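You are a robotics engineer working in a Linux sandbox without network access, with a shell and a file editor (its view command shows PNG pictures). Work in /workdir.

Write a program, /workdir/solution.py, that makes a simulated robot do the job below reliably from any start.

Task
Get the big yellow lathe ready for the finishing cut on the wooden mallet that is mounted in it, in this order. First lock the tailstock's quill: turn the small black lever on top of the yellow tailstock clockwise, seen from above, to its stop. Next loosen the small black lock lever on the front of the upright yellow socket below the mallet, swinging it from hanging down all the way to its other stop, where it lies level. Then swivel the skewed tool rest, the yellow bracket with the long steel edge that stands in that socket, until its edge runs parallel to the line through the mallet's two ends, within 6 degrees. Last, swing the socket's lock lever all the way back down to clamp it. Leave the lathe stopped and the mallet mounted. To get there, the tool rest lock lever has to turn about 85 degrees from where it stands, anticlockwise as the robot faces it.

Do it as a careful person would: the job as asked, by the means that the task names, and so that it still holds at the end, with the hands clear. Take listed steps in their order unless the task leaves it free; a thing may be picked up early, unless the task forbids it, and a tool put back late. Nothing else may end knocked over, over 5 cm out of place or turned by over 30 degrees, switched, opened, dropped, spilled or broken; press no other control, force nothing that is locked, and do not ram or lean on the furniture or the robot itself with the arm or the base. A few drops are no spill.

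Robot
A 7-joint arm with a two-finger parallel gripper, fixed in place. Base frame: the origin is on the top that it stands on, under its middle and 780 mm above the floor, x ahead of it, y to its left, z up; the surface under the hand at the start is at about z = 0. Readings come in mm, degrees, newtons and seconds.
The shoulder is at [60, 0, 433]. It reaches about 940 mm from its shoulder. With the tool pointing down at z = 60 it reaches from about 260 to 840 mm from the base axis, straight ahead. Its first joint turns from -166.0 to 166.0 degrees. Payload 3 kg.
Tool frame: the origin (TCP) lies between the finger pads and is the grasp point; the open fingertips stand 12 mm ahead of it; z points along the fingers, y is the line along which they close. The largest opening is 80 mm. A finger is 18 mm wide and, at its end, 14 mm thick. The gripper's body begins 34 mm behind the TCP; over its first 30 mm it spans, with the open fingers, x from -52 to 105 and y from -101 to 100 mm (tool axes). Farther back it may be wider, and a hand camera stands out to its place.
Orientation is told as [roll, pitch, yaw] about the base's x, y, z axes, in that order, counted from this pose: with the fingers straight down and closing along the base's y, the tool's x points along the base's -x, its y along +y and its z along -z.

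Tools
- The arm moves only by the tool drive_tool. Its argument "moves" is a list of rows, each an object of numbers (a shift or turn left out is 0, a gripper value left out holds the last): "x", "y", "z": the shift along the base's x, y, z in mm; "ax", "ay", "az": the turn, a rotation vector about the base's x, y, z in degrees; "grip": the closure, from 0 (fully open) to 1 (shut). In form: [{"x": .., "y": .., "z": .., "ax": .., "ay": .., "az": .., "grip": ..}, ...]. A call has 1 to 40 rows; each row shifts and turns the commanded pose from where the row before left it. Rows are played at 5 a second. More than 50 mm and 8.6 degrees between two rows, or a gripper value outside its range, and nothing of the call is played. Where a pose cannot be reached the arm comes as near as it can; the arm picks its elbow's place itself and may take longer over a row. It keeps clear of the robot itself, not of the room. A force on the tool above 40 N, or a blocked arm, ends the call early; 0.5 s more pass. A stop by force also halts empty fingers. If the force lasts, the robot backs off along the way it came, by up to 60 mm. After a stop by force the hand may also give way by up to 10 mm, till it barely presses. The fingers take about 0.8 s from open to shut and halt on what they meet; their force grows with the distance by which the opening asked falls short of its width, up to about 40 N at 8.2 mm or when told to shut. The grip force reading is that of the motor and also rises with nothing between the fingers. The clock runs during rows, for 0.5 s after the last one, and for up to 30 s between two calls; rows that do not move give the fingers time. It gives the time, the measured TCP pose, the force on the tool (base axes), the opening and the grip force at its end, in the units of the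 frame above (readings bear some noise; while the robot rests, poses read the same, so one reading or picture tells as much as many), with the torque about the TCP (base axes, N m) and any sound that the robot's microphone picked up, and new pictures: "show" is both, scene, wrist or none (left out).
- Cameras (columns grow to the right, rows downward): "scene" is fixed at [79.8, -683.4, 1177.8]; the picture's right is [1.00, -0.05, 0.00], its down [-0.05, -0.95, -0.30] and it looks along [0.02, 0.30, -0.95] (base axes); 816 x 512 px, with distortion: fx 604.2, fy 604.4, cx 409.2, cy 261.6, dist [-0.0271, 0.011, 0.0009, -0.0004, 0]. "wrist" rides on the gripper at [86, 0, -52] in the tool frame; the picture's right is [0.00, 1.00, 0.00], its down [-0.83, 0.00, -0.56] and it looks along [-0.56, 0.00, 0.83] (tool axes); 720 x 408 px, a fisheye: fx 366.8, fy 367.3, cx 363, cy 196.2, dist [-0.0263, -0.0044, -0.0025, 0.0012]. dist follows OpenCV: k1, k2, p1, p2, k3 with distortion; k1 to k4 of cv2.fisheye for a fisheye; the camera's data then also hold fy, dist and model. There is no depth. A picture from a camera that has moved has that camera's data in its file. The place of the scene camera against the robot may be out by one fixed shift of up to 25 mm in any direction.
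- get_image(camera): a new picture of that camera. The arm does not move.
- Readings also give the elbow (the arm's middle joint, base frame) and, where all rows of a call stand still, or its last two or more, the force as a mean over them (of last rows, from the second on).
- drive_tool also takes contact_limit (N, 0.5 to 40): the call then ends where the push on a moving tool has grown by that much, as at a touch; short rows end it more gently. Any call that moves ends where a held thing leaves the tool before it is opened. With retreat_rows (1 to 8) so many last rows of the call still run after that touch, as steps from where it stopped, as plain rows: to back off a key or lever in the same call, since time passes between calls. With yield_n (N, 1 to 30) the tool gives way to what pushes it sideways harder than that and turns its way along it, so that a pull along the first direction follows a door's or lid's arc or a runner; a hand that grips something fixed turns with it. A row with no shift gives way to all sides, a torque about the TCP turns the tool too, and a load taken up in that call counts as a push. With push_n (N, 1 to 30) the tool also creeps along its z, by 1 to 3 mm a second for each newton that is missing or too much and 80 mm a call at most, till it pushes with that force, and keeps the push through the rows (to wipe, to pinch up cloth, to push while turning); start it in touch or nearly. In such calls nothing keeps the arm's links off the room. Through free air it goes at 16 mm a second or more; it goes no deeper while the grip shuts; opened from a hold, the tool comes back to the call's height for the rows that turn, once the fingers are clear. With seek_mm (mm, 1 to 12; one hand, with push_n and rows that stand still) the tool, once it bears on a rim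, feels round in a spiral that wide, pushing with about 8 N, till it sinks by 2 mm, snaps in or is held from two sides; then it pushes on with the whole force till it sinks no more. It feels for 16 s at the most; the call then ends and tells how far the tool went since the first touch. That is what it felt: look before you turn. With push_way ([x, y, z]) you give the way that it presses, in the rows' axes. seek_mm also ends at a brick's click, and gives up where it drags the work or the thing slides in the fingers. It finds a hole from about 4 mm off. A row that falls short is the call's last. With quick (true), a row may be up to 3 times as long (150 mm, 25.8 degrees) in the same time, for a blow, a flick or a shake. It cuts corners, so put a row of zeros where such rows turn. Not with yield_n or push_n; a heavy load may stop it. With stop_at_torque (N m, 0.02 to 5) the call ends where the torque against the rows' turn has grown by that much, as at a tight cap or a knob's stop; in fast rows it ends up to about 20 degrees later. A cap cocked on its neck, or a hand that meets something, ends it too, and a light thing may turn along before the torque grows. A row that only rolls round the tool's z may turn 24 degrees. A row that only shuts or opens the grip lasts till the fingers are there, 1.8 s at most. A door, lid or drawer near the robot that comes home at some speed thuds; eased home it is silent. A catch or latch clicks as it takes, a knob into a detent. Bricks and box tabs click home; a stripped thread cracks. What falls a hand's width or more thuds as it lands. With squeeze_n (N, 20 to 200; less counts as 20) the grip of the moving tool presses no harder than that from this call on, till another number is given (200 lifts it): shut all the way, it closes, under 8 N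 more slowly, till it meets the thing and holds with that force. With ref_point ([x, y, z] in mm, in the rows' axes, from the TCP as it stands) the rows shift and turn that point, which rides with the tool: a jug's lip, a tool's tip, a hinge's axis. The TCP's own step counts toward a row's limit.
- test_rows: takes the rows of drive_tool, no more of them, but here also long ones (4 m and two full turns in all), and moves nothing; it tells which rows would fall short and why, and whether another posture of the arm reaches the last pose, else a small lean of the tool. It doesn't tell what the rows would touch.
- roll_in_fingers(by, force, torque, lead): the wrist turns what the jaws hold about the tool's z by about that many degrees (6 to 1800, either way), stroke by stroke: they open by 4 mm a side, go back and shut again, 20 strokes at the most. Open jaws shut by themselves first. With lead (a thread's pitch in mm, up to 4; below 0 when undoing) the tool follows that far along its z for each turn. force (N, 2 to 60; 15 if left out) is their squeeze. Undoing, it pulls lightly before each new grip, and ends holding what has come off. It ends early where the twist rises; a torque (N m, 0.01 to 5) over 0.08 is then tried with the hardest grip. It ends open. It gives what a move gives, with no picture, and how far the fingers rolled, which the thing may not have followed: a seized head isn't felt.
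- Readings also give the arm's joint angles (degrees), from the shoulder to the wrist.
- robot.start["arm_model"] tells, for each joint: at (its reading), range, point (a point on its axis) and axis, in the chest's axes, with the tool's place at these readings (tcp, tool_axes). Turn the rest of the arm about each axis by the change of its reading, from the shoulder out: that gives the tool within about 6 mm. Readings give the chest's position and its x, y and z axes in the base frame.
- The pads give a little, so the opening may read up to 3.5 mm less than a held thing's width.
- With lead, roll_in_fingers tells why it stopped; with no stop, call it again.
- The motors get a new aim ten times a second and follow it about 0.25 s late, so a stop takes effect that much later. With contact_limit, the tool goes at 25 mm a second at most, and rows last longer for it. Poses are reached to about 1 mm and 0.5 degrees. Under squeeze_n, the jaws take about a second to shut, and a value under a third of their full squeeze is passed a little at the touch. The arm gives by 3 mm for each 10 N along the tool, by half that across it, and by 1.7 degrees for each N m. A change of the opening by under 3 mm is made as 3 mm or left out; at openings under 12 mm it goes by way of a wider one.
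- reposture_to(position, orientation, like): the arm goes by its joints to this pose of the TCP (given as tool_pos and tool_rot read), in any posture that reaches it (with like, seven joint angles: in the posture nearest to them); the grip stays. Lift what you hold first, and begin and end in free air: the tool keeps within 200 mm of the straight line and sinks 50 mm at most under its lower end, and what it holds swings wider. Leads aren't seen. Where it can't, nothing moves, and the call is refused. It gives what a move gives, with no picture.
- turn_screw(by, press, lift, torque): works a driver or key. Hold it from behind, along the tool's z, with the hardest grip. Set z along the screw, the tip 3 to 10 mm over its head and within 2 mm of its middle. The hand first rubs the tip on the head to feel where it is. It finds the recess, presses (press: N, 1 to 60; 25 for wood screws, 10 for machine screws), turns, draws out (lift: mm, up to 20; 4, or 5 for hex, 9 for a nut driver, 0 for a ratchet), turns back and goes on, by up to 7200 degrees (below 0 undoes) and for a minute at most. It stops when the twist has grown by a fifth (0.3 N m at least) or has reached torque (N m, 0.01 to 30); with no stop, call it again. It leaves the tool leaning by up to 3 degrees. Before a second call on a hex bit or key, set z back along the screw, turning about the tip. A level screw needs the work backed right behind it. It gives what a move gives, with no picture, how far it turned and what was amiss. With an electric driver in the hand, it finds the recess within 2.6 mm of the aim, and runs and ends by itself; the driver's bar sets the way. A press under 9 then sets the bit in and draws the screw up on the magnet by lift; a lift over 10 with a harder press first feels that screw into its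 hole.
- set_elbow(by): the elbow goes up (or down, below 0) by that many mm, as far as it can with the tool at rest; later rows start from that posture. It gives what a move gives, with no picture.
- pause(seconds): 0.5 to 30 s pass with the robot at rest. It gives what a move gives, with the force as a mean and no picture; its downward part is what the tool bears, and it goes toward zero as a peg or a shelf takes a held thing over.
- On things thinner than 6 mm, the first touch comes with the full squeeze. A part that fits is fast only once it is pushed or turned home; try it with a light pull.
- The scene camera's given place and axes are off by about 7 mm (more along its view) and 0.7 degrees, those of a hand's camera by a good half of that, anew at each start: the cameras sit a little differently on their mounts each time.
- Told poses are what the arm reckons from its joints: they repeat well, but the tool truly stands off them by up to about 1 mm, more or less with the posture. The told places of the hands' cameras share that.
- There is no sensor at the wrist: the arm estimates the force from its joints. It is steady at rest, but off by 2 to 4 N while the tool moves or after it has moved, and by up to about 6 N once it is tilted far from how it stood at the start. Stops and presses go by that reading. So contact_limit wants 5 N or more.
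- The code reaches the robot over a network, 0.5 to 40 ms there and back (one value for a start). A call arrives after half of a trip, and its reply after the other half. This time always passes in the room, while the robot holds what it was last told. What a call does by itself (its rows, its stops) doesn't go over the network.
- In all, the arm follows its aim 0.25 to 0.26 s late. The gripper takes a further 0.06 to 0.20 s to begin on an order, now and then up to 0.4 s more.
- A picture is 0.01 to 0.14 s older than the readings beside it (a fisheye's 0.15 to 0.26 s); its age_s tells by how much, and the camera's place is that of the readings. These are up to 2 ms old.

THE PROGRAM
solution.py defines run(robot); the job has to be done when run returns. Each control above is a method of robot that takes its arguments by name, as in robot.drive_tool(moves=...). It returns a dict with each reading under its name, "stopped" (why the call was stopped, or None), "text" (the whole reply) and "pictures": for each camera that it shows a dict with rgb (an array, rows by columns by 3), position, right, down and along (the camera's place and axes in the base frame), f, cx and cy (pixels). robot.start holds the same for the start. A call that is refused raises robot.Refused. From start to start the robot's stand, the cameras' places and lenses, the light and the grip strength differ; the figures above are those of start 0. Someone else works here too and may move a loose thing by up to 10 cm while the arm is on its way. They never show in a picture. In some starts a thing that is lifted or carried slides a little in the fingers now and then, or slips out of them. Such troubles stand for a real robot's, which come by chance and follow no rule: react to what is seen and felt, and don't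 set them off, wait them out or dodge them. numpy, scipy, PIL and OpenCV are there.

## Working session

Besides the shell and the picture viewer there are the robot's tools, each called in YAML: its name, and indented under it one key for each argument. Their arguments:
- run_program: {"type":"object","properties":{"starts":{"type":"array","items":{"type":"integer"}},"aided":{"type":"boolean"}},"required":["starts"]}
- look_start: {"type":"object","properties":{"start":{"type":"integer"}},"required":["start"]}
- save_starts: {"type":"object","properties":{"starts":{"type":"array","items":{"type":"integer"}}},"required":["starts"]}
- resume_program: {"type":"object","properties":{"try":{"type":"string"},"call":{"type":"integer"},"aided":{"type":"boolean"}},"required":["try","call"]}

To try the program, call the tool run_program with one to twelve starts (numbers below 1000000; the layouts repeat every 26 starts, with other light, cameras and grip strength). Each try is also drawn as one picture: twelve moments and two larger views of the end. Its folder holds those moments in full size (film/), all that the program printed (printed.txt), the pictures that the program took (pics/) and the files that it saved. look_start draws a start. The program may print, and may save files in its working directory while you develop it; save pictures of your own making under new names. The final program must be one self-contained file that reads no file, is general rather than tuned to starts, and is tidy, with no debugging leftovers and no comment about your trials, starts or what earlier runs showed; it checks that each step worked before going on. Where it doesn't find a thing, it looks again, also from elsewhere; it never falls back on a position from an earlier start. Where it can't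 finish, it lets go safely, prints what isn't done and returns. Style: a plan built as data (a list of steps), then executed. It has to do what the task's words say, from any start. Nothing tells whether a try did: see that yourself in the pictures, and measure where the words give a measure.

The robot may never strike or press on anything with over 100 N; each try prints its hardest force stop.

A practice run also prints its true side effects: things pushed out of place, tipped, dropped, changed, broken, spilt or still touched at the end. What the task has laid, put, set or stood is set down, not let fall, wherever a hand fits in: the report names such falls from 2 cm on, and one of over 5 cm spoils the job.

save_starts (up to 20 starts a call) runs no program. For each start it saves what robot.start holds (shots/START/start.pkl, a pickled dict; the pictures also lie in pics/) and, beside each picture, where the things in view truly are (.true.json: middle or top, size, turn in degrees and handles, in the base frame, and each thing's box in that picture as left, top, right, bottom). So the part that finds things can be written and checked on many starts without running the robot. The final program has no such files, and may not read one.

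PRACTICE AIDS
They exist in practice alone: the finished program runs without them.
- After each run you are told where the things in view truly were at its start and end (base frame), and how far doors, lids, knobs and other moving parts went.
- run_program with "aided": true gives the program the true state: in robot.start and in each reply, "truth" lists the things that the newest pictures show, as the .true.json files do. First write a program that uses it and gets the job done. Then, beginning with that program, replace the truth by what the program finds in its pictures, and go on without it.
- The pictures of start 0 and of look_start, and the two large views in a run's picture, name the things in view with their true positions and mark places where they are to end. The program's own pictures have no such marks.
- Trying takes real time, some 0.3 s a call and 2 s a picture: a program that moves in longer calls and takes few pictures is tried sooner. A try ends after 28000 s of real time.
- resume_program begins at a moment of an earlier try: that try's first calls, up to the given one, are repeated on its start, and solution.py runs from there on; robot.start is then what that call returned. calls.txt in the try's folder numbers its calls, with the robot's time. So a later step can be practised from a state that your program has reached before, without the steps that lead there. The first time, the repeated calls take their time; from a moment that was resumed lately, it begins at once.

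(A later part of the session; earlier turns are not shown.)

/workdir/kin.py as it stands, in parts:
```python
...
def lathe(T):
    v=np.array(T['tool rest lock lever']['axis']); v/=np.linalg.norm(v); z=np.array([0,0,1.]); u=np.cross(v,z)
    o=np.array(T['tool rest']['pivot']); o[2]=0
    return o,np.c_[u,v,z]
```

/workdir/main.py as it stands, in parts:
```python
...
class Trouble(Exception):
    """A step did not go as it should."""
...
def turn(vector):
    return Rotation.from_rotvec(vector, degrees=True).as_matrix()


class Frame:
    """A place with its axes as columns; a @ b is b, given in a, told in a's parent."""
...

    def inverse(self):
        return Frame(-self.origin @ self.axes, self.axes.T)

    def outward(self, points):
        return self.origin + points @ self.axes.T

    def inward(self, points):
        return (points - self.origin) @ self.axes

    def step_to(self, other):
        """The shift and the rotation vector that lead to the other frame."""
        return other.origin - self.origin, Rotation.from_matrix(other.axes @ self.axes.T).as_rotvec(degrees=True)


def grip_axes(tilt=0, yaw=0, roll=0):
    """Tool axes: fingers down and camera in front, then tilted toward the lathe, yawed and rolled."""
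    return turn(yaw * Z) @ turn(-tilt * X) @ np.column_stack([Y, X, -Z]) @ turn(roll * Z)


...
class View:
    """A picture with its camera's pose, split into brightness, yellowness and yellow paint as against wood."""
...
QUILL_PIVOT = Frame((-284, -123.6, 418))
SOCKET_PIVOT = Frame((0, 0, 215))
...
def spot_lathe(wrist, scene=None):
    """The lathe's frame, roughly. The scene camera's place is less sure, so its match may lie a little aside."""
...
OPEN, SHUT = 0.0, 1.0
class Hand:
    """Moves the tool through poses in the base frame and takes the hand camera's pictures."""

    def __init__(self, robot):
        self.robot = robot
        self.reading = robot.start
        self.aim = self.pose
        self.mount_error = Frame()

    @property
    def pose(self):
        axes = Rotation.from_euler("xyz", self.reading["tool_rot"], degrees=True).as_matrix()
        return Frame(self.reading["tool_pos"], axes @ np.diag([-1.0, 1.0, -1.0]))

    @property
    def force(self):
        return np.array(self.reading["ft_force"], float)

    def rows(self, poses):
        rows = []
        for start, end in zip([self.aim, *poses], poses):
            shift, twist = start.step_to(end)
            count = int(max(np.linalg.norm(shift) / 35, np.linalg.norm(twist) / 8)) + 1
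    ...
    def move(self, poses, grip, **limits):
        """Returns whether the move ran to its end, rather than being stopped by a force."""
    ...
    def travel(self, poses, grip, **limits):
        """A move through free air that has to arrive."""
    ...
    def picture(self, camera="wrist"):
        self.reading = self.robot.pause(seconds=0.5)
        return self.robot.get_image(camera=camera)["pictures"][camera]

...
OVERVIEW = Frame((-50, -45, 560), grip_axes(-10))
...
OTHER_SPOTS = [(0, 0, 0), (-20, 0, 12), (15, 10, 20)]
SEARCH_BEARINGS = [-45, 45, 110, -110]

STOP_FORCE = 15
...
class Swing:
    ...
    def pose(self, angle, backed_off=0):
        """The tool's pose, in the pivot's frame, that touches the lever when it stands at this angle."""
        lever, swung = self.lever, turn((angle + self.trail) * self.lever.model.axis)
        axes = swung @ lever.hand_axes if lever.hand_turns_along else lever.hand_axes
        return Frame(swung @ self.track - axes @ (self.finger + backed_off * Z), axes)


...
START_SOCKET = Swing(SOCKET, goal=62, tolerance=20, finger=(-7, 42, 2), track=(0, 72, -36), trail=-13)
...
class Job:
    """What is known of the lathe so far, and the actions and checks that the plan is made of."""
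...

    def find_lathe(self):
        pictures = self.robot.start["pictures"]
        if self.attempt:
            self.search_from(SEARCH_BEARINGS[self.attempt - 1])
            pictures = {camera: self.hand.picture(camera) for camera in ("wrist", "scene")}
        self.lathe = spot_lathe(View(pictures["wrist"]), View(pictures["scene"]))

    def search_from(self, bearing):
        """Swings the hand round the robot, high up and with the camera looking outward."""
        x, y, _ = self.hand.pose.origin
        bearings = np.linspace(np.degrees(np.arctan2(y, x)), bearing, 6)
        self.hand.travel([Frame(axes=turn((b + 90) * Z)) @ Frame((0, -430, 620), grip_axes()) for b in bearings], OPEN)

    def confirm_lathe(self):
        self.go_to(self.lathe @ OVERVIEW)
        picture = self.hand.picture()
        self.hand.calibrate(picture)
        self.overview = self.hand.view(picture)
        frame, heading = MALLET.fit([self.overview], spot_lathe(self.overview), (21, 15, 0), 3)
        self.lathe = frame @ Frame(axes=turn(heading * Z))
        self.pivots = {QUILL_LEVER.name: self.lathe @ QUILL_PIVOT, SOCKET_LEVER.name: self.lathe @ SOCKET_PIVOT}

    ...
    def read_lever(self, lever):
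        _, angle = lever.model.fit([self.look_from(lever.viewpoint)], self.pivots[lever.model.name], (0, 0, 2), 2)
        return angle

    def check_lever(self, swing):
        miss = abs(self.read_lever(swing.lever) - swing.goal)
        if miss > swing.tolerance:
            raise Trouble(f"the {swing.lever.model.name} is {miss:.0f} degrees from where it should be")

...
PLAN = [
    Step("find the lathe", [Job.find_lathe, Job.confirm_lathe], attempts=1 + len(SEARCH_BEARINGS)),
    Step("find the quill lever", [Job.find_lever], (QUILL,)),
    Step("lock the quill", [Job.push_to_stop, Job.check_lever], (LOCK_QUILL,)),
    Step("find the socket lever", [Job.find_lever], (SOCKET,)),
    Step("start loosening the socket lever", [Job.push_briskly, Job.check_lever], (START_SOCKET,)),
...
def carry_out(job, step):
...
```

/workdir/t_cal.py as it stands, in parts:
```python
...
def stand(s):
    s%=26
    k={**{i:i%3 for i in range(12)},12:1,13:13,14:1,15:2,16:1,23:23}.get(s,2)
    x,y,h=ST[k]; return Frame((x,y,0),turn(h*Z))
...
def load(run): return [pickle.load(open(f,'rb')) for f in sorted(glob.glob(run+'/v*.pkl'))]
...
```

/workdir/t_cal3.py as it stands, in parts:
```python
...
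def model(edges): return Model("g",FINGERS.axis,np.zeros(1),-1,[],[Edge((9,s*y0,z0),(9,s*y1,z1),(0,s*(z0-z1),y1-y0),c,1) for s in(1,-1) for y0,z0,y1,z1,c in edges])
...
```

run_program:
  starts: [75,65,52,53]

```text
start 75: the program ran to its end; ended at 120 s after 108 calls; force stops 0; side effects: none; picture: runs/020_start75/film.png
truly, at the start (base frame, mm): quill lock lever middle [519.0, -320.0, 410.0], turned to 80.0 degrees (shut 0.0, open 90.0); tool rest lock lever middle [334.0, -48.0, 201.0], turned to 0.0 degrees (shut 0.0, open 90.0); tool rest middle [403.0, -41.0, 318.0], turned to 19.7 degrees (shut -25.0, open 25.0); hexagon bar middle [445.0, 281.0, 476.0], turned -87.0 degrees; wire brush middle [484.0, 307.0, 480.0], turned -61.0 degrees; small spanner middle [537.0, 300.0, 470.0], turned -75.0 degrees; direction knob middle [368.0, 292.0, 407.0], turned to -30.0 degrees (shut -30.0, open 30.0); headstock mat middle [493.0, 333.0, 467.0], turned -90.0 degrees; indexing bar middle [420.0, 350.0, 475.0], turned -90.0 degrees; mallet blank middle [504.0, -26.0, 349.0], turned 88.0 degrees; centre drift middle [496.0, 399.0, 474.0], turned -65.0 degrees; stop button middle [384.0, 282.0, 305.0], slid to -0.0 (shut 0.0, open 4.0); spindle lock knob middle [368.0, 393.0, 370.0], turned to 0.0 degrees (shut 0.0, open 90.0); start button middle [384.0, 335.0, 305.0], slid to -0.0 (shut 0.0, open 4.0); blow gun middle [733.0, 186.0, 394.0], turned -90.0 degrees; lathe spindle middle [500.0, 438.0, 350.0], turned to 0.0 degrees (shut 0.0, open 360.0)
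truly, at the end (base frame, mm): quill lock lever middle [528.0, -333.0, 410.0], turned to 0.0 degrees (shut 0.0, open 90.0); tool rest lock lever middle [333.0, -48.0, 201.0], turned to -0.0 degrees (shut 0.0, open 90.0); tool rest middle [405.0, -46.0, 317.0], turned to -2.6 degrees (shut -25.0, open 25.0); live centre middle [500.0, -209.0, 350.0], turned to -0.1 degrees (shut 0.0, open 360.0); mallet blank middle [500.0, -26.0, 350.0], turned 10.0 degrees; tailstock quill middle [500.0, -294.0, 350.0], slid to -0.2 (shut -40.0, open 40.0); tailstock door middle [450.0, -345.0, 292.0], turned to -0.0 degrees (shut 0.0, open 100.0); hexagon bar middle [445.0, 281.0, 476.0], turned -87.0 degrees; wire brush middle [484.0, 307.0, 480.0], turned -61.0 degrees; small spanner middle [537.0, 300.0, 470.0], turned -75.0 degrees; direction knob middle [368.0, 292.0, 407.0], turned to -30.0 degrees (shut -30.0, open 30.0); tool rest banjo middle [464.0, -52.0, 131.0], slid to 1.2 (shut -30.0, open 70.0); headstock mat middle [493.0, 333.0, 467.0], turned -90.0 degrees
truly, parts that move: quill lock lever turns from 0 (shut) to 90 (open) degrees: 80 at the start, -0 to 80 on the way, 0 at the end; tool rest lock lever turns from 0 (shut) to 90 (open) degrees: 0 at the start, 0 to 90 on the way, -0 at the end; tool rest turns from -25 (shut) to 25 (open) degrees: 19.7 at the start, -2.6 to 19.7 on the way, -2.6 at the end; direction knob turns from -30 (shut) to 30 (open) degrees: -30 at the start, -30 to -30 on the way, -30 at the end; stop button slides from 0 (shut) to 4 (open) mm: -0 at the start, -0 to -0 on the way, -0 at the end; spindle lock knob turns from 0 (shut) to 90 (open) degrees: 0 at the start, 0 to 0 on the way, 0 at the end; start button slides from 0 (shut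) to 4 (open) mm: -0 at the start, -0 to -0 on the way, -0 at the end; lathe spindle turns from 0 (shut) to 360 (open) degrees: 0 at the start, 0 to 0 on the way, 0 at the end
Done: quill locked, tool rest clamped 1.1 degrees off the mallet's axis.

start 65: the program ran to its end; ended at 127 s after 109 calls; force stops 0; side effects: none; picture: runs/020_start65/film.png
truly, at the start (base frame, mm): quill lock lever middle [420.0, 519.0, 410.0], turned to 80.0 degrees (shut 0.0, open 90.0); tool rest lock lever middle [148.0, 334.0, 201.0], turned to 0.0 degrees (shut 0.0, open 90.0); tool rest middle [141.0, 403.0, 318.0], turned to 19.7 degrees (shut -25.0, open 25.0); live centre middle [309.0, 500.0, 350.0], turned to 0.0 degrees (shut 0.0, open 360.0); tailstock quill middle [394.0, 500.0, 350.0], slid to -0.2 (shut -40.0, open 40.0); tailstock door middle [445.0, 450.0, 292.0], turned to -0.0 degrees (shut 0.0, open 100.0); mallet blank middle [126.0, 505.0, 349.0], turned 176.0 degrees; tailstock hand wheel middle [600.0, 503.0, 348.0], turned to -14.1 degrees (shut -3600.0, open 3600.0); tailstock middle [474.0, 495.0, 203.0], slid to 0.0 (shut -160.0, open 200.0)
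truly, at the end (base frame, mm): quill lock lever middle [433.0, 528.0, 410.0], turned to 0.0 degrees (shut 0.0, open 90.0); tool rest lock lever middle [148.0, 333.0, 201.0], turned to -0.0 degrees (shut 0.0, open 90.0); tool rest middle [145.0, 405.0, 317.0], turned to -2.8 degrees (shut -25.0, open 25.0); live centre middle [309.0, 500.0, 350.0], turned to -0.1 degrees (shut 0.0, open 360.0); mallet blank middle [126.0, 500.0, 350.0], turned 99.0 degrees; tailstock quill middle [394.0, 500.0, 350.0], slid to -0.2 (shut -40.0, open 40.0); tailstock door middle [445.0, 450.0, 292.0], turned to -0.0 degrees (shut 0.0, open 100.0); hexagon bar middle [-181.0, 445.0, 476.0], turned 3.0 degrees; wire brush middle [-207.0, 484.0, 480.0], turned 29.0 degrees; small spanner middle [-200.0, 537.0, 470.0], turned 15.0 degrees; direction knob middle [-192.0, 368.0, 407.0], turned to -30.0 degrees (shut -30.0, open 30.0); tool rest banjo middle [151.0, 464.0, 131.0], slid to 1.1 (shut -30.0, open 70.0); headstock mat middle [-233.0, 493.0, 467.0], turned 0.0 degrees
truly, parts that move: quill lock lever turns from 0 (shut) to 90 (open) degrees: 80 at the start, -0 to 80 on the way, 0 at the end; tool rest lock lever turns from 0 (shut) to 90 (open) degrees: 0 at the start, 0 to 90 on the way, -0 at the end; tool rest turns from -25 (shut) to 25 (open) degrees: 19.7 at the start, -2.8 to 19.7 on the way, -2.8 at the end; live centre turns from 0 (shut) to 360 (open) degrees: 0 at the start, -0.1 to 0 on the way, -0.1 at the end; tailstock quill slides from -40 (shut) to 40 (open) mm: -0.2 at the start, -0.2 to -0.2 on the way, -0.2 at the end; tailstock door turns from 0 (shut) to 100 (open) degrees: -0 at the start, -0 to -0 on the way, -0 at the end; tailstock hand wheel turns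 from -3600 (shut) to 3600 (open) degrees: -14.1 at the start, -14.1 to -14.1 on the way, -14.1 at the end; tailstock slides from -160 (shut) to 200 (open) mm: 0 at the start, 0 to 0.1 on the way, 0.1 at the end
Done: quill locked, tool rest clamped 0.8 degrees off the mallet's axis.

start 52: the program ran to its end; ended at 123 s after 107 calls; force stops 0; side effects: none; picture: runs/020_start52/film.png
truly, at the start (base frame, mm): quill lock lever middle [70.0, -664.0, 410.0], turned to 80.0 degrees (shut 0.0, open 90.0); tool rest lock lever middle [132.0, -340.0, 201.0], turned to 0.0 degrees (shut 0.0, open 90.0); tool rest middle [186.0, -385.0, 318.0], turned to 19.7 degrees (shut -25.0, open 25.0); hexagon bar middle [443.0, -187.0, 476.0], turned -132.0 degrees; wire brush middle [489.0, -196.0, 480.0], turned -106.0 degrees; indexing bar middle [474.0, -120.0, 475.0], turned -135.0 degrees; direction knob middle [396.0, -124.0, 407.0], turned to -30.0 degrees (shut -30.0, open 30.0); headstock mat middle [514.0, -183.0, 467.0], turned -135.0 degrees; small spanner middle [521.0, -238.0, 470.0], turned -120.0 degrees; centre drift middle [562.0, -139.0, 474.0], turned -110.0 degrees; stop button middle [400.0, -143.0, 305.0], slid to -0.0 (shut 0.0, open 4.0); spindle lock knob middle [468.0, -53.0, 370.0], turned to 0.0 degrees (shut 0.0, open 90.0); mallet blank middle [268.0, -446.0, 349.0], turned 41.0 degrees; start button middle [438.0, -105.0, 305.0], slid to -0.0 (shut 0.0, open 4.0); lathe spindle middle [592.0, -115.0, 350.0], turned to 0.0 degrees (shut 0.0, open 360.0); speed dial middle [485.0, -40.0, 298.0], turned to 90.0 degrees (shut 0.0, open 270.0)
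truly, at the end (base frame, mm): quill lock lever middle [67.0, -680.0, 410.0], turned to 0.0 degrees (shut 0.0, open 90.0); tool rest lock lever middle [131.0, -340.0, 201.0], turned to -0.0 degrees (shut 0.0, open 90.0); tool rest middle [183.0, -389.0, 317.0], turned to -3.3 degrees (shut -25.0, open 25.0); live centre middle [135.0, -572.0, 350.0], turned to -0.1 degrees (shut 0.0, open 360.0); mallet blank middle [265.0, -443.0, 350.0], turned -35.0 degrees; tailstock quill middle [75.0, -632.0, 350.0], slid to -0.2 (shut -40.0, open 40.0); tool rest post middle [173.0, -381.0, 212.0], slid to -1.5 (shut -24.0, open 25.0); tailstock door middle [3.0, -633.0, 292.0], turned to -0.0 degrees (shut 0.0, open 100.0); hexagon bar middle [443.0, -187.0, 476.0], turned -132.0 degrees; wire brush middle [489.0, -196.0, 480.0], turned -106.0 degrees; small spanner middle [521.0, -238.0, 470.0], turned -120.0 degrees; direction knob middle [396.0, -124.0, 407.0], turned to -30.0 degrees (shut -30.0, open 30.0); tool rest banjo middle [221.0, -435.0, 131.0], slid to 1.1 (shut -30.0, open 70.0); headstock mat middle [514.0, -183.0, 467.0], turned -135.0 degrees
truly, parts that move: quill lock lever turns from 0 (shut) to 90 (open) degrees: 80 at the start, -0 to 80 on the way, 0 at the end; tool rest lock lever turns from 0 (shut) to 90 (open) degrees: 0 at the start, 0 to 90 on the way, -0 at the end; tool rest turns from -25 (shut) to 25 (open) degrees: 19.7 at the start, -3.3 to 19.7 on the way, -3.3 at the end; direction knob turns from -30 (shut) to 30 (open) degrees: -30 at the start, -30 to -30 on the way, -30 at the end; stop button slides from 0 (shut) to 4 (open) mm: -0 at the start, -0 to -0 on the way, -0 at the end; spindle lock knob turns from 0 (shut) to 90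 (open) degrees: 0 at the start, 0 to 0 on the way, 0 at the end; start button slides from 0 (shut) to 4 (open) mm: -0 at the start, -0 to -0 on the way, -0 at the end; lathe spindle turns from 0 (shut) to 360 (open) degrees: 0 at the start, 0 to 0 on the way, 0 at the end
Done: quill locked, tool rest clamped 0.3 degrees off the mallet's axis.

start 53: the program ran to its end; ended at 125 s after 108 calls; force stops 0; side effects: none; picture: runs/020_start53/film.png
truly, at the start (base frame, mm): quill lock lever middle [105.0, -699.0, 410.0], turned to 80.0 degrees (shut 0.0, open 90.0); tool rest lock lever middle [167.0, -376.0, 201.0], turned to 0.0 degrees (shut 0.0, open 90.0); tool rest middle [221.0, -420.0, 318.0], turned to 19.7 degrees (shut -25.0, open 25.0); hexagon bar middle [478.0, -222.0, 476.0], turned -132.0 degrees; wire brush middle [524.0, -231.0, 480.0], turned -106.0 degrees; direction knob middle [431.0, -160.0, 407.0], turned to -30.0 degrees (shut -30.0, open 30.0); indexing bar middle [509.0, -156.0, 475.0], turned -135.0 degrees; headstock mat middle [549.0, -219.0, 467.0], turned -135.0 degrees; small spanner middle [557.0, -273.0, 470.0], turned -120.0 degrees; mallet blank middle [303.0, -481.0, 349.0], turned 43.0 degrees; stop button middle [436.0, -178.0, 305.0], slid to -0.0 (shut 0.0, open 4.0); centre drift middle [597.0, -175.0, 474.0], turned -110.0 degrees; spindle lock knob middle [503.0, -88.0, 370.0], turned to 0.0 degrees (shut 0.0, open 90.0); start button middle [473.0, -141.0, 305.0], slid to -0.0 (shut 0.0, open 4.0); speed dial middle [521.0, -75.0, 298.0], turned to 90.0 degrees (shut 0.0, open 270.0)
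truly, at the end (base frame, mm): quill lock lever middle [103.0, -715.0, 410.0], turned to 0.0 degrees (shut 0.0, open 90.0); tool rest lock lever middle [167.0, -375.0, 201.0], turned to -0.0 degrees (shut 0.0, open 90.0); tool rest middle [219.0, -424.0, 317.0], turned to -3.2 degrees (shut -25.0, open 25.0); live centre middle [170.0, -607.0, 350.0], turned to -0.1 degrees (shut 0.0, open 360.0); mallet blank middle [300.0, -478.0, 350.0], turned -36.0 degrees; tailstock quill middle [110.0, -668.0, 350.0], slid to -0.2 (shut -40.0, open 40.0); tailstock door middle [39.0, -668.0, 292.0], turned to -0.0 degrees (shut 0.0, open 100.0); hexagon bar middle [478.0, -222.0, 476.0], turned -132.0 degrees; wire brush middle [524.0, -231.0, 480.0], turned -106.0 degrees; small spanner middle [557.0, -273.0, 470.0], turned -120.0 degrees; direction knob middle [431.0, -160.0, 407.0], turned to -30.0 degrees (shut -30.0, open 30.0); tool rest banjo middle [257.0, -471.0, 131.0], slid to 1.2 (shut -30.0, open 70.0); headstock mat middle [549.0, -219.0, 467.0], turned -135.0 degrees
truly, parts that move: quill lock lever turns from 0 (shut) to 90 (open) degrees: 80 at the start, -0 to 80 on the way, 0 at the end; tool rest lock lever turns from 0 (shut) to 90 (open) degrees: 0 at the start, 0 to 90 on the way, -0 at the end; tool rest turns from -25 (shut) to 25 (open) degrees: 19.7 at the start, -3.2 to 19.7 on the way, -3.2 at the end; direction knob turns from -30 (shut) to 30 (open) degrees: -30 at the start, -30 to -30 on the way, -30 at the end; stop button slides from 0 (shut) to 4 (open) mm: -0 at the start, -0 to -0 on the way, -0 at the end; spindle lock knob turns from 0 (shut) to 90 (open) degrees: 0 at the start, 0 to 0 on the way, 0 at the end; start button slides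 from 0 (shut) to 4 (open) mm: -0 at the start, -0 to -0 on the way, -0 at the end; speed dial turns from 0 (shut) to 270 (open) degrees: 90 at the start, 90 to 90 on the way, 90 at the end
Done: quill locked, tool rest clamped 0.4 degrees off the mallet's axis.
```

```bash
cd /workdir; cat > summ.py <<'E'
import sys,glob,re,numpy as np
from t_cal import *
for run in sorted(glob.glob(sys.argv[1])):
    s=int(run.split('start')[1]); L=stand(s); out=[]; seq=[]
    for l in open(run+'/log.txt'):
        if l.startswith('FIT'):
            w=l.split(); name=' '.join(w[1:-7]); p=np.array(w[-6:-3],float)
            if seq: out.append('{'+' '.join(seq)+'}'); seq=[]
            if name=='open gripper': out.append(f'G{w[-1]}')
            elif w[-7]=='2': out.append(f"{name[0].upper()}{L.inward(p)-(QUILL_PIVOT if name[0]=='q' else SOCKET_PIVOT).origin}/{w[-1]}")
            else: out.append(f"{name[0]}{float(w[-2]):.1f}/{w[-1]}")
        elif l.startswith('MOVE'):
            lag,F=map(float,re.search(r'lag (\S+) F (\S+)',l).groups())
            if ('contact_limit' in l and ': 10' not in l) or lag>2.5: seq.append(f"{lag:.0f}:{F:.0f}"+('!' if 'stopped' in l else ''))
    print(s,*out)
E
python3 summ.py 'runs/020_*'
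```

```text
52 G0.76 m-1.5/0.26 Q[-1.4  0.3 -0.4]/0.7 q-13.8/0.64 {2:6 2:6 2:6 4:5 6:10 8:18} q-93.2/0.53 S[-1.1  0.1  1.6]/0.66 s-3.1/0.64 {4:10} s55.7/0.58 s55.9/0.58 {2:8 2:6 2:8 3:11 4:20} s89.7/0.64 m0.8/0.34 t19.2/0.68 {1:3} m0.9/0.35 t1.2/0.63 m0.9/0.34 t1.2/0.63 s90.0/0.64 {4:9 4:9 3:9 4:10 4:10 5:13 7:19} s-4.4/0.63 m0.9/0.35 t1.2/0.63
53 G0.77 m-1.1/0.27 Q[ 0.8 -1.1 -0.7]/0.73 q-14.0/0.69 {1:8 2:6 2:8 2:8 3:9 5:13 7:17} q-95.4/0.59 S[ 0.3 -0.   0.9]/0.68 s-2.6/0.68 {4:8} s54.6/0.61 s54.6/0.62 {3:6 3:7 3:9 3:8 4:15 6:19} s89.9/0.67 m0.9/0.34 t19.4/0.7 {1:1} m0.9/0.34 t1.5/0.66 m1.0/0.32 t1.4/0.66 s89.6/0.64 {2:12 3:11 3:11 4:10 4:11 6:16 8:19} s-2.5/0.67 m1.0/0.36 t1.4/0.65
65 G0.77 m-0.2/0.27 Q[ 0.2 -0.6 -0.4]/0.71 q-14.3/0.65 {3:8 3:6 3:7 3:7 5:11 7:13 9:18} q-94.5/0.55 S[-0.8  0.2 -0.7]/0.66 s-2.0/0.66 {4:14} s51.3/0.61 s50.8/0.6 {4:12 4:12 3:11 3:11 3:12 4:17 6:20} s90.2/0.67 m1.1/0.35 t19.4/0.69 {1:3} m0.9/0.36 t1.9/0.64 m0.9/0.36 t1.9/0.65 s90.6/0.66 {2:7 2:7 2:7 2:8 3:10 5:15 7:19} s-2.9/0.65 m1.1/0.35 t1.8/0.65
75 G0.93 m-2.0/0.29 Q[ 0.7 -1.1  0.4]/0.76 q-14.0/0.71 {3:6 3:6 3:6 4:6 4:6 6:12 8:17} q-94.4/0.57 S[-0.2 -0.3  0.4]/0.67 s-2.0/0.68 {4:11} s55.4/0.58 s55.4/0.59 {3:4 2:5 2:6 2:6 3:13 4:22} s90.3/0.68 m0.7/0.4 t19.1/0.73 {1:3} m0.7/0.38 t1.8/0.67 m0.7/0.38 t1.8/0.67 s90.3/0.66 {3:10 3:11 3:11 3:11 3:12 5:15 6:20} s-2.0/0.68 m0.7/0.39 t1.8/0.66
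```

View /workdir/runs/020_start75/film.png

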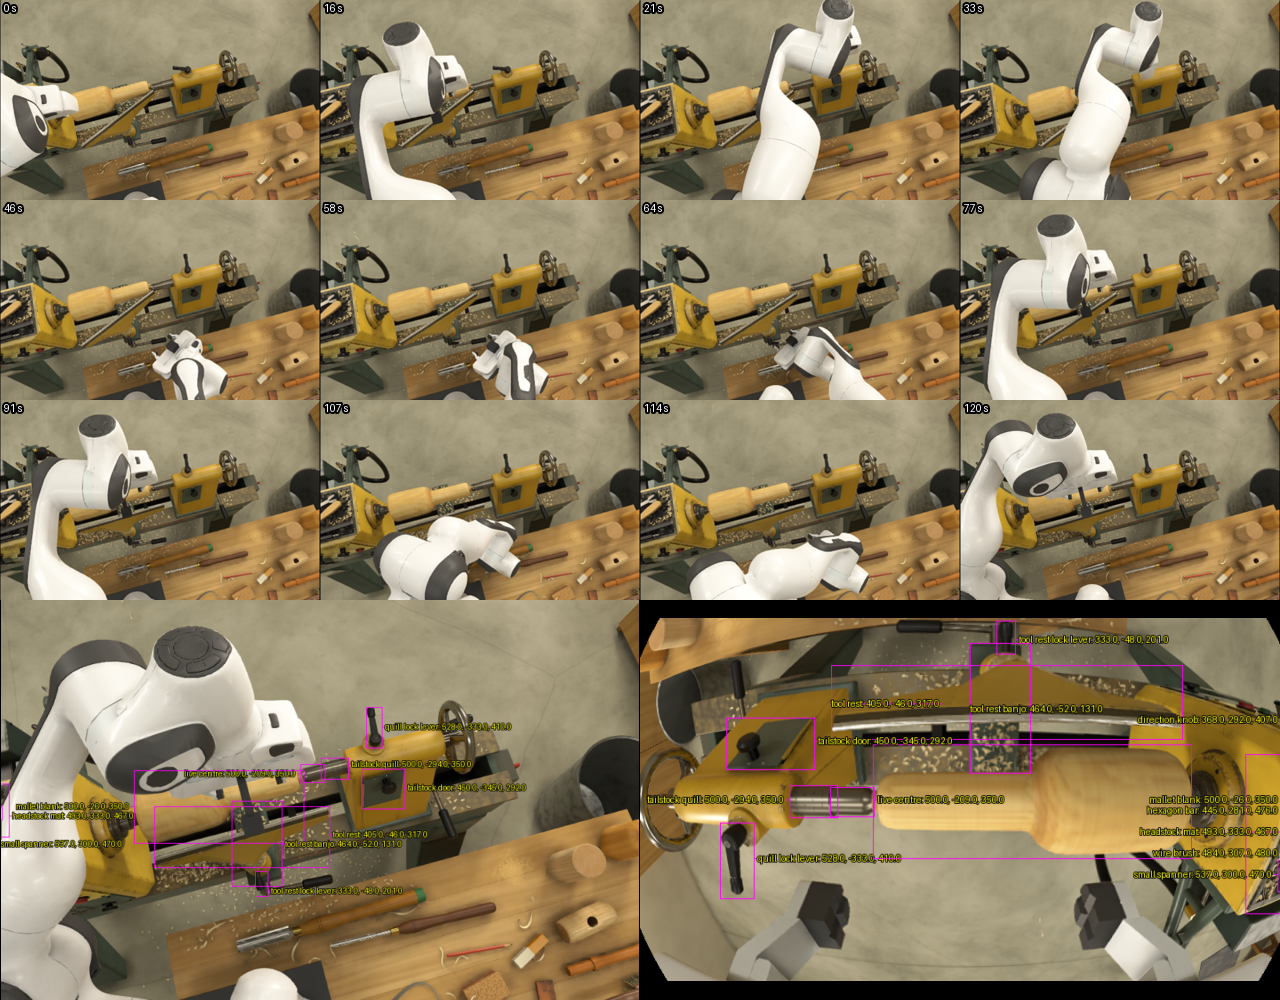

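```bash
cd /workdir; python3 - <<'E'
s=open('main.py').read()
s=s.replace('''        miss = abs(self.read_lever(swing.lever) - swing.goal)
        if miss > swing.tolerance:
            raise Trouble(f"the {swing.lever.model.name} is {miss:.0f} degrees from where it should be")''','''        short = (swing.goal - self.read_lever(swing.lever)) * swing.way
        if short > swing.tolerance:
            raise Trouble(f"the {swing.lever.model.name} is {short:.0f} degrees short")''')
open('main.py','w').write(s)
E
grep -n -A6 "FIT socket lever 2" runs/020_start65/log.txt | cut -c1-120; sed -n 30,44p runs/020_start65/calls.txt | tr '\n' ';'
```

```text
27:FIT socket lever 2 148.8 391.8 214.3 179.8 -2.28 0.66
28-MOVE 55.1 [278.5, 285.9, 259.5] lag 0.5 F 1.6 [82, 1, -53, 155, 68, 68, -139] {} 
29-PIC 5
30-FIT socket lever 1 148.8 391.8 214.1 179.8 -2.05 0.66
31-MOVE 57.8 [188.4, 309.9, 188.3] lag 1.0 F 3.6 [88, 13, -43, 161, 92, 68, -154] {} 
32-MOVE 60.0 [166.5, 336.5, 167.9] lag 1.1 F 3.0 [90, 18, -37, 158, 100, 69, -155] {'contact_limit': 10} 
33-MOVE 61.3 [209.4, 334.1, 174.0] lag 4.4 F 14.1 [88, 21, -41, 154, 94, 72, -153] {} 
30 49.2 s drive_tool;31 49.9 s drive_tool;32 51.0 s pause;33 51.0 s get_image;34 54.3 s test_rows;35 55.1 s drive_tool;36 56.1 s pause;37 56.1 s get_image;38 56.5 s test_rows;39 57.8 s drive_tool;40 57.9 s test_rows;41 60.0 s drive_tool;42 61.3 s drive_tool;43 62.5 s drive_tool;44 62.5 s test_rows;
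```

```bash
cd /workdir; cat > ex8.py <<'E'


def run(robot):
    hand=Hand(robot)
    pivot=Frame((148.8,391.8,214.3),turn(179.8*Z)); sw=START_SOCKET
    hand.aim=pivot@sw.pose(-17)
    for _ in range(WAIT): robot.pause(seconds=30)
    print([t['now'] for t in robot.get_image(camera='wrist')['truth'] if t['name']=='tool rest'])
    hand.move([pivot@sw.pose(a) for a in np.arange(-17,63,STEP)[1:]],OPEN)
    hand.move([pivot@sw.pose(40),pivot@sw.pose(40,40)],OPEN)
E
(cat main.py ex8.py; echo "WAIT,STEP=0,9") > solution.py
```

```text
(no output)
```

resume_program:
  try: "runs/020_start65"
  call: 41
  aided: true

```text
start 65: the program ran to its end; ended at 63 s after 3 calls; force stops 0; side effects: none; picture: runs/021_start65/film.png
truly, at the start (base frame, mm): quill lock lever middle [420.0, 519.0, 410.0], turned to 80.0 degrees (shut 0.0, open 90.0); tool rest lock lever middle [148.0, 334.0, 201.0], turned to 0.0 degrees (shut 0.0, open 90.0); tool rest middle [141.0, 403.0, 318.0], turned to 19.7 degrees (shut -25.0, open 25.0); live centre middle [309.0, 500.0, 350.0], turned to 0.0 degrees (shut 0.0, open 360.0); tailstock quill middle [394.0, 500.0, 350.0], slid to -0.2 (shut -40.0, open 40.0); tailstock door middle [445.0, 450.0, 292.0], turned to -0.0 degrees (shut 0.0, open 100.0); mallet blank middle [126.0, 505.0, 349.0], turned 176.0 degrees; tailstock hand wheel middle [600.0, 503.0, 348.0], turned to -14.1 degrees (shut -3600.0, open 3600.0); tailstock middle [474.0, 495.0, 203.0], slid to 0.0 (shut -160.0, open 200.0)
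truly, at the end (base frame, mm): quill lock lever middle [433.0, 528.0, 410.0], turned to 0.0 degrees (shut 0.0, open 90.0); tool rest lock lever middle [158.0, 333.0, 205.0], turned to 45.5 degrees (shut 0.0, open 90.0); tool rest middle [142.0, 403.0, 319.0], turned to 14.8 degrees (shut -25.0, open 25.0); banjo lock lever middle [238.0, 322.0, 115.0], turned to -0.0 degrees (shut 0.0, open 50.0); tool rest post middle [148.0, 392.0, 213.0], slid to 0.3 (shut -24.0, open 25.0); tool rest banjo middle [151.0, 464.0, 131.0], slid to 1.2 (shut -30.0, open 70.0); roughing gouge middle [280.0, 226.0, 19.0], turned -179.0 degrees; banjo clamp block middle [153.0, 491.0, 84.0], slid to -2.4 (shut -170.0, open 130.0); live centre middle [309.0, 500.0, 350.0], turned to -0.2 degrees (shut 0.0, open 360.0); tailstock door middle [445.0, 450.0, 292.0], turned to -0.0 degrees (shut 0.0, open 100.0); mallet blank middle [126.0, 500.0, 350.0], turned 96.0 degrees; tailstock quill middle [394.0, 500.0, 350.0], slid to -0.2 (shut -40.0, open 40.0); tailstock middle [474.0, 495.0, 203.0], slid to 0.1 (shut -160.0, open 200.0); tailstock lock lever middle [587.0, 398.0, 155.0], turned to -0.0 degrees (shut 0.0, open 55.0); spindle gouge middle [471.0, 162.0, 16.0], turned 178.0 degrees; belt cover hand nut middle [-192.0, 378.0, 152.0], turned to 0.0 degrees (shut 0.0, open 360.0)
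truly, parts that move: quill lock lever turns from 0 (shut) to 90 (open) degrees: 80 at the start, -0 to 80 on the way, 0 at the end; tool rest lock lever turns from 0 (shut) to 90 (open) degrees: 0 at the start, 0 to 45.5 on the way, 45.5 at the end; tool rest turns from -25 (shut) to 25 (open) degrees: 19.7 at the start, 14.8 to 19.7 on the way, 14.8 at the end; live centre turns from 0 (shut) to 360 (open) degrees: 0 at the start, -0.2 to 0 on the way, -0.2 at the end; tailstock quill slides from -40 (shut) to 40 (open) mm: -0.2 at the start, -0.2 to -0.2 on the way, -0.2 at the end; tailstock door turns from 0 (shut) to 100 (open) degrees: -0 at the start, -0 to -0 on the way, -0 at the end; tailstock hand wheel turns from -3600 (shut) to 3600 (open) degrees: -14.1 at the start, -14.1 to -14.1 on the way, -14.1 at the end; tailstock slides from -160 (shut) to 200 (open) mm: 0 at the start, 0 to 0.1 on the way, 0.1 at the end
[19.3]
```

```bash
cd /workdir; (cat main.py ex8.py; echo "WAIT,STEP=6,19.5") > solution.py
```

```text
(no output)
```

resume_program:
  try: "runs/020_start65"
  call: 41
  aided: true

```text
start 65: the program ran to its end; ended at 246 s after 9 calls; force stops 0; side effects: none; picture: runs/022_start65/film.png
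truly, at the start (base frame, mm): quill lock lever middle [420.0, 519.0, 410.0], turned to 80.0 degrees (shut 0.0, open 90.0); tool rest lock lever middle [148.0, 334.0, 201.0], turned to 0.0 degrees (shut 0.0, open 90.0); tool rest middle [141.0, 403.0, 318.0], turned to 19.7 degrees (shut -25.0, open 25.0); live centre middle [309.0, 500.0, 350.0], turned to 0.0 degrees (shut 0.0, open 360.0); tailstock quill middle [394.0, 500.0, 350.0], slid to -0.2 (shut -40.0, open 40.0); tailstock door middle [445.0, 450.0, 292.0], turned to -0.0 degrees (shut 0.0, open 100.0); mallet blank middle [126.0, 505.0, 349.0], turned 176.0 degrees; tailstock hand wheel middle [600.0, 503.0, 348.0], turned to -14.1 degrees (shut -3600.0, open 3600.0); tailstock middle [474.0, 495.0, 203.0], slid to 0.0 (shut -160.0, open 200.0)
truly, at the end (base frame, mm): quill lock lever middle [433.0, 528.0, 410.0], turned to 0.0 degrees (shut 0.0, open 90.0); tool rest lock lever middle [159.0, 333.0, 206.0], turned to 50.2 degrees (shut 0.0, open 90.0); tool rest middle [142.0, 403.0, 319.0], turned to 14.7 degrees (shut -25.0, open 25.0); banjo lock lever middle [238.0, 322.0, 115.0], turned to -0.0 degrees (shut 0.0, open 50.0); tool rest post middle [148.0, 392.0, 213.0], slid to 0.2 (shut -24.0, open 25.0); tool rest banjo middle [151.0, 464.0, 131.0], slid to 1.2 (shut -30.0, open 70.0); roughing gouge middle [280.0, 226.0, 19.0], turned -179.0 degrees; banjo clamp block middle [153.0, 491.0, 84.0], slid to -2.4 (shut -170.0, open 130.0); live centre middle [309.0, 500.0, 350.0], turned to -0.1 degrees (shut 0.0, open 360.0); tailstock door middle [445.0, 450.0, 292.0], turned to -0.0 degrees (shut 0.0, open 100.0); mallet blank middle [126.0, 500.0, 350.0], turned 99.0 degrees; tailstock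 quill middle [394.0, 500.0, 350.0], slid to -0.2 (shut -40.0, open 40.0); tailstock middle [474.0, 495.0, 203.0], slid to 0.1 (shut -160.0, open 200.0); tailstock lock lever middle [587.0, 398.0, 155.0], turned to -0.0 degrees (shut 0.0, open 55.0); spindle gouge middle [471.0, 162.0, 16.0], turned 178.0 degrees; belt cover hand nut middle [-192.0, 378.0, 152.0], turned to 0.0 degrees (shut 0.0, open 360.0)
truly, parts that move: quill lock lever turns from 0 (shut) to 90 (open) degrees: 80 at the start, -0 to 80 on the way, 0 at the end; tool rest lock lever turns from 0 (shut) to 90 (open) degrees: 0 at the start, 0 to 50.2 on the way, 50.2 at the end; tool rest turns from -25 (shut) to 25 (open) degrees: 19.7 at the start, 14.7 to 19.7 on the way, 14.7 at the end; live centre turns from 0 (shut) to 360 (open) degrees: 0 at the start, -0.1 to 0 on the way, -0.1 at the end; tailstock quill slides from -40 (shut) to 40 (open) mm: -0.2 at the start, -0.2 to -0.2 on the way, -0.2 at the end; tailstock door turns from 0 (shut) to 100 (open) degrees: -0 at the start, -0 to -0 on the way, -0 at the end; tailstock hand wheel turns from -3600 (shut) to 3600 (open) degrees: -14.1 at the start, -14.1 to -14.1 on the way, -14.1 at the end; tailstock slides from -160 (shut) to 200 (open) mm: 0 at the start, 0 to 0.1 on the way, 0.1 at the end
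[19.3]
```

```bash
cd /workdir; cat > t_st.py <<'E'
from t_cal import *
seen={}
for f in sorted(glob.glob('shots/*/start.pkl'),key=lambda f:int(f.split('/')[1])):
    s=int(f.split('/')[1]); st=pickle.load(open(f,'rb')); P=pose(st); L=stand(s); O=L@OVERVIEW
    b=lambda p:np.degrees(np.arctan2(p[1],p[0]))
    line=np.linspace(P.origin,O.origin,50)
    key=(tuple(np.round(L.origin)),tuple(np.round(P.origin/15)))
    seen.setdefault(key,[[],f'pos {P.origin} rot {st["tool_rot"]} inlathe {L.inward(P.origin)} bearing {b(P.origin):.0f}->{b(O.origin):.0f} minr {np.hypot(*line[:,:2].T).min():.0f} twist {P.step_to(O)[1]}'])[0].append(s)
for k,v in seen.items(): print(*v)
E
python3 t_st.py
```

```text
[0] pos [ -61.8 -429.7  644.9] rot [0.0, 0.0, 0.0] inlathe [-200.   132.3  644.9] bearing -98->-69 minr 433 twist [  3.9   9.5 -44.9]
[1] pos [ 224.  -411.   630.9] rot [-0.1, 0.0, 0.1] inlathe [ 15.3  -6.6 630.9] bearing -61->-67 minr 468 twist [  4.    9.4 -45. ]
[2] pos [ 257.2 -286.   555.6] rot [0.0, 0.0, -0.3] inlathe [ 77.1  58.3 555.6] bearing -48->-62 minr 385 twist [  4.    9.5 -44.6]
[3] pos [ -90.1 -476.9  655.7] rot [0.0, 0.0, 0.0] inlathe [-253.4  118.9  655.7] bearing -101->-69 minr 465 twist [  3.9   9.5 -44.9]
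[4] pos [ 315.1 -223.6  655.5] rot [0.0, 0.0, 0.1] inlathe [212.3  61.5 655.5] bearing -35->-67 minr 386 twist [  3.9   9.5 -45. ]
[5] pos [ 401.6 -302.5  638. ] rot [0.0, 0.0, 0.0] inlathe [167.6 -55.4 638. ] bearing -37->-62 minr 494 twist [  3.9   9.5 -44.9]
[6] pos [ 295.5 -292.7  612.8] rot [0.0, 0.0, 0.0] inlathe [149.5 -23.5 612.8] bearing -45->-69 minr 416 twist [  3.9   9.5 -44.9]
[7] pos [ 211.4 -468.3  657.5] rot [0.0, 0.0, 0.0] inlathe [-34.1 -38.2 657.5] bearing -66->-67 minr 514 twist [  3.9   9.5 -44.9]
[8] pos [ 266.2 -458.6  632.2] rot [0.0, 0.0, 0.0] inlathe [-38.5 -70.1 632.2] bearing -60->-62 minr 509 twist [  3.9   9.5 -44.9]
[9] pos [ 362.9 -297.   616.8] rot [0.0, 0.0, 0.0] inlathe [194.1 -74.2 616.8] bearing -39->-69 minr 458 twist [  3.9   9.5 -44.9]
[10] pos [-113.9 -429.   584.8] rot [-0.1, 0.0, 0.0] inlathe [-236.3  219.6  584.8] bearing -105->-67 minr 442 twist [  4.    9.4 -44.9]
[11] pos [ 474.6 -242.   574.5] rot [0.0, -0.1, 0.0] inlathe [262.  -64.3 574.5] bearing -27->-62 minr 496 twist [  4.    9.6 -44.9]
[12] pos [-221.8 -427.1  636.9] rot [0.0, 0.0, 0.0] inlathe [-311.3  297.3  636.9] bearing -117->-67 minr 453 twist [  3.9   9.5 -44.9]
[13] pos [532.9 157.4 655.9] rot [0.0, 0.1, -0.2] inlathe [-384.9  234.6  655.9] bearing 16->66 minr 462 twist [-7.8  7.8 90. ]
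[14] pos [ 100.9 -414.4  603.2] rot [0.0, 0.0, 0.0] inlathe [-74.1  78.1 603.2] bearing -76->-67 minr 427 twist [  3.9   9.5 -44.9]
[15] pos [ -47.  -388.   591.4] rot [-0.1, 0.0, -0.1] inlathe [-210.1  201.3  591.4] bearing -97->-62 minr 391 twist [  4.    9.4 -44.8]
[16] pos [ -44.  -516.8  662. ] rot [0.0, 0.0, 0.0] inlathe [-249.   108.1  662. ] bearing -95->-67 minr 507 twist [  3.9   9.5 -44.9]
[17] pos [ 425.2 -239.7  564.2] rot [0.0, -0.1, 0.1] inlathe [228.7 -27.7 564.2] bearing -29->-62 minr 477 twist [  4.    9.6 -45. ]
[18] pos [ 135.2 -400.   558.7] rot [0.0, 0.0, 0.0] inlathe [-89.7  64.  558.7] bearing -71->-62 minr 422 twist [  3.9   9.5 -44.9]
[19] pos [ 442.1 -218.4  637.1] rot [0.1, 0.0, 0.0] inlathe [255.7 -24.6 637.1] bearing -26->-62 minr 477 twist [  3.8   9.5 -44.9]
[20] pos [ 212.1 -374.4  627.5] rot [0.0, 0.0, 0.0] inlathe [-17.3  27.7 627.5] bearing -60->-62 minr 430 twist [  3.9   9.5 -44.9]
[21] pos [ 465.  -261.2  575.7] rot [0.0, 0.0, 0.0] inlathe [241.6 -71.1 575.7] bearing -29->-62 minr 499 twist [  3.9   9.5 -44.9]
[22] pos [ -53.4 -538.3  615.5] rot [0.0, 0.0, 0.0] inlathe [-320.9   99.6  615.5] bearing -96->-62 minr 499 twist [  3.9   9.5 -44.9]
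[23] pos [ 327.8 -357.2  609.6] rot [0.0, 0.0, 0.0] inlathe [-309.2   64.2  609.6] bearing -47->-13 minr 441 twist [ 0. 10. -0.]
[24] pos [ 415.5 -204.6  605.8] rot [0.0, 0.0, -0.1] inlathe [246.6   4.  605.8] bearing -26->-62 minr 457 twist [  3.9   9.5 -44.8]
[25] pos [-143.7 -533.6  604.4] rot [0.0, 0.0, 0.0] inlathe [-381.4  166.7  604.4] bearing -105->-62 minr 490 twist [  3.9   9.5 -44.9]
[26] pos [ 282.2 -246.3  648.3] rot [-0.1, 0.1, 0.1] inlathe [172.9  18.7 648.3] bearing -41->-69 minr 375 twist [  4.    9.4 -45. ]
[27] pos [   1.8 -388.   576.1] rot [0.0, 0.0, 0.1] inlathe [-125.5  166.8  576.1] bearing -90->-67 minr 388 twist [  3.9   9.5 -45. ]
[28] pos [ 142.4 -363.4  569.8] rot [0.0, 0.0, 0.0] inlathe [-58.8  84.8 569.8] bearing -69->-62 minr 390 twist [  3.9   9.5 -44.9]
[29] pos [ -42.4 -424.7  615.8] rot [0.0, 0.0, 0.0] inlathe [-182.8  122.1  615.8] bearing -96->-69 minr 427 twist [  3.9   9.5 -44.9]
[30] pos [ 118.9 -442.2  654.2] rot [0.0, 0.0, 0.0] inlathe [-81.   45.7 654.2] bearing -75->-67 minr 458 twist [  3.9   9.5 -44.9]
[31] pos [ 226.9 -316.7  562.4] rot [0.0, 0.0, 0.0] inlathe [ 34.   58.1 562.4] bearing -54->-62 minr 390 twist [  3.9   9.5 -44.9]
[32] pos [ 404.6 -343.5  617.3] rot [-0.2, -0.1, 0.1] inlathe [ 190.7 -136.5  617.3] bearing -40->-69 minr 479 twist [  4.1   9.5 -45. ]
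[33] pos [ 128.3 -483.   624.4] rot [0.0, 0.0, 0.0] inlathe [-103.2   10.2  624.4] bearing -75->-67 minr 500 twist [  3.9   9.5 -44.9]
[34] pos [  87.  -524.7  569.8] rot [0.0, 0.0, 0.0] inlathe [-212.     9.9  569.8] bearing -81->-62 minr 509 twist [  3.9   9.5 -44.9]
[35] pos [-203.4 -440.2  636.1] rot [0.0, 0.0, 0.0] inlathe [-307.6  225.   636.1] bearing -115->-69 minr 445 twist [  3.9   9.5 -44.9]
[36] pos [ 301.6 -386.5  639. ] rot [0.1, 0.0, 0.0] inlathe [ 87.5 -44.1 639. ] bearing -52->-67 minr 490 twist [  3.8   9.5 -44.9]
[37] pos [ -16.4 -394.9  661.9] rot [0.0, 0.0, 0.0] inlathe [-193.3  174.8  661.9] bearing -92->-62 minr 395 twist [  3.9   9.5 -44.9]
[38] pos [ 358.9 -308.8  552.3] rot [0.0, 0.0, 0.1] inlathe [183.  -29.7 552.3] bearing -41->-67 minr 473 twist [  3.9   9.5 -45. ]
[39] pos [401.7 129.2 591.9] rot [0.3, 0.1, 0.0] inlathe [-253.7  262.8  591.9] bearing 18->66 minr 406 twist [-8.   7.5 89.8]
[40] pos [-240.5 -491.6  560.3] rot [0.0, 0.0, 0.0] inlathe [-370.1  264.9  560.3] bearing -116->-67 minr 488 twist [  3.9   9.5 -44.9]
[41] pos [ 217.1 -448.7  653.4] rot [0.0, 0.0, 0.0] inlathe [-66.3 -28.4 653.4] bearing -64->-62 minr 498 twist [  3.9   9.5 -44.9]
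[42] pos [ 357.9 -322.3  582.6] rot [0.0, 0.0, 0.1] inlathe [172.7 -38.5 582.6] bearing -42->-67 minr 482 twist [  3.9   9.5 -45. ]
[43] pos [ 241.5 -368.1  591. ] rot [0.0, 0.0, 0.0] inlathe [  8.   11.4 591. ] bearing -57->-62 minr 440 twist [  3.9   9.5 -44.9]
[44] pos [ 465.5 -254.4  614.7] rot [0.0, 0.0, 0.0] inlathe [246.8 -66.6 614.7] bearing -29->-62 minr 497 twist [  3.9   9.5 -44.9]
[45] pos [ 357.2 -296.9  553.4] rot [0.0, 0.0, 0.0] inlathe [140.1 -20.1 553.4] bearing -40->-62 minr 464 twist [  3.9   9.5 -44.9]
[46] pos [-110.3 -378.3  580.2] rot [0.0, 0.0, 0.0] inlathe [-248.   252.9  580.2] bearing -106->-62 minr 393 twist [  3.9   9.5 -44.9]
[47] pos [ -86.6 -380.8  616.3] rot [0.0, -0.2, 0.0] inlathe [-233.   234.4  616.3] bearing -103->-62 minr 390 twist [  4.    9.7 -44.9]
[48] pos [ 214.2 -421.   649.9] rot [0.0, -0.1, -0.1] inlathe [-48.7  -6.7 649.9] bearing -63->-62 minr 472 twist [  4.    9.6 -44.8]
[49] pos [ 332.8 -278.5  564.4] rot [0.0, 0.0, 0.0] inlathe [-230.5   59.2  564.4] bearing -40->-13 minr 427 twist [ 0. 10. -0.]
[50] pos [ -59.4 -408.7  633.5] rot [0.1, 0.1, 0.0] inlathe [-233.5  195.4  633.5] bearing -98->-62 minr 413 twist [  3.8   9.4 -44.9]
[51] pos [ 334.6 -182.7  571.3] rot [0.0, 0.0, 0.0] inlathe [204.9  76.7 571.3] bearing -29->-62 minr 381 twist [  3.9   9.5 -44.9]
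```

```bash
cd /workdir; python3 - <<'E'
s=open('main.py').read()
a=s.index('    def find_lathe(self):'); b=s.index('    def confirm_lathe')
s=s[:a]+'''    def find_lathe(self):
        """Uses the pictures at hand at first, and new ones from elsewhere at each further attempt."""
        if not self.attempt:
            self.lathe = spot_lathe(*(View(self.robot.start["pictures"][camera]) for camera in CAMERAS))
            return
        self.circle_to(SEARCH_BEARINGS[self.attempt - 1])
        self.lathe = spot_lathe(*(View(self.hand.picture(camera)) for camera in CAMERAS))
        self.circle_to((self.lathe @ OVERVIEW).bearing)

    def circle_to(self, bearing):
        """Carries the hand round the robot's base, high up and with the camera looking outward."""
        bearings = np.linspace(self.hand.pose.bearing, bearing, 8)
        self.hand.travel([Frame(axes=turn(angle * Z)) @ LOOKOUT for angle in bearings], OPEN)

'''+s[b:]
s=s.replace('''    def inverse(self):
''','''    @property
    def bearing(self):
        return np.degrees(np.arctan2(self.origin[1], self.origin[0]))

    def inverse(self):
''')
s=s.replace('''SEARCH_BEARINGS = [-45, 45, 110, -110]
''','''
CAMERAS = ("wrist", "scene")
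LOOKOUT = Frame((430, 0, 620), grip_axes(0, 90))
SEARCH_BEARINGS = [-45, 45, 110, -110]
''')
open('main.py','w').write(s)
E
cat > ex9.py <<'E'


def run(robot):
    job=Job(robot); np.set_printoptions(precision=1,suppress=True)
    real=spot_lathe
    def fake(w,s=None):
        f=real(w,s)
        if s is not None:
            print(job.attempt,f.origin,np.degrees(np.arctan2(f.axes[1,0],f.axes[0,0])).round(),np.round(job.hand.reading['joint angles']))
            if job.attempt<4: raise Trouble('forced')
        return f
    globals()['spot_lathe']=fake
    print(carry_out(job,PLAN[0]),job.lathe.origin,np.round(job.hand.reading['joint angles']))
E
cat main.py ex9.py > solution.py
```

```text
(no output)
```

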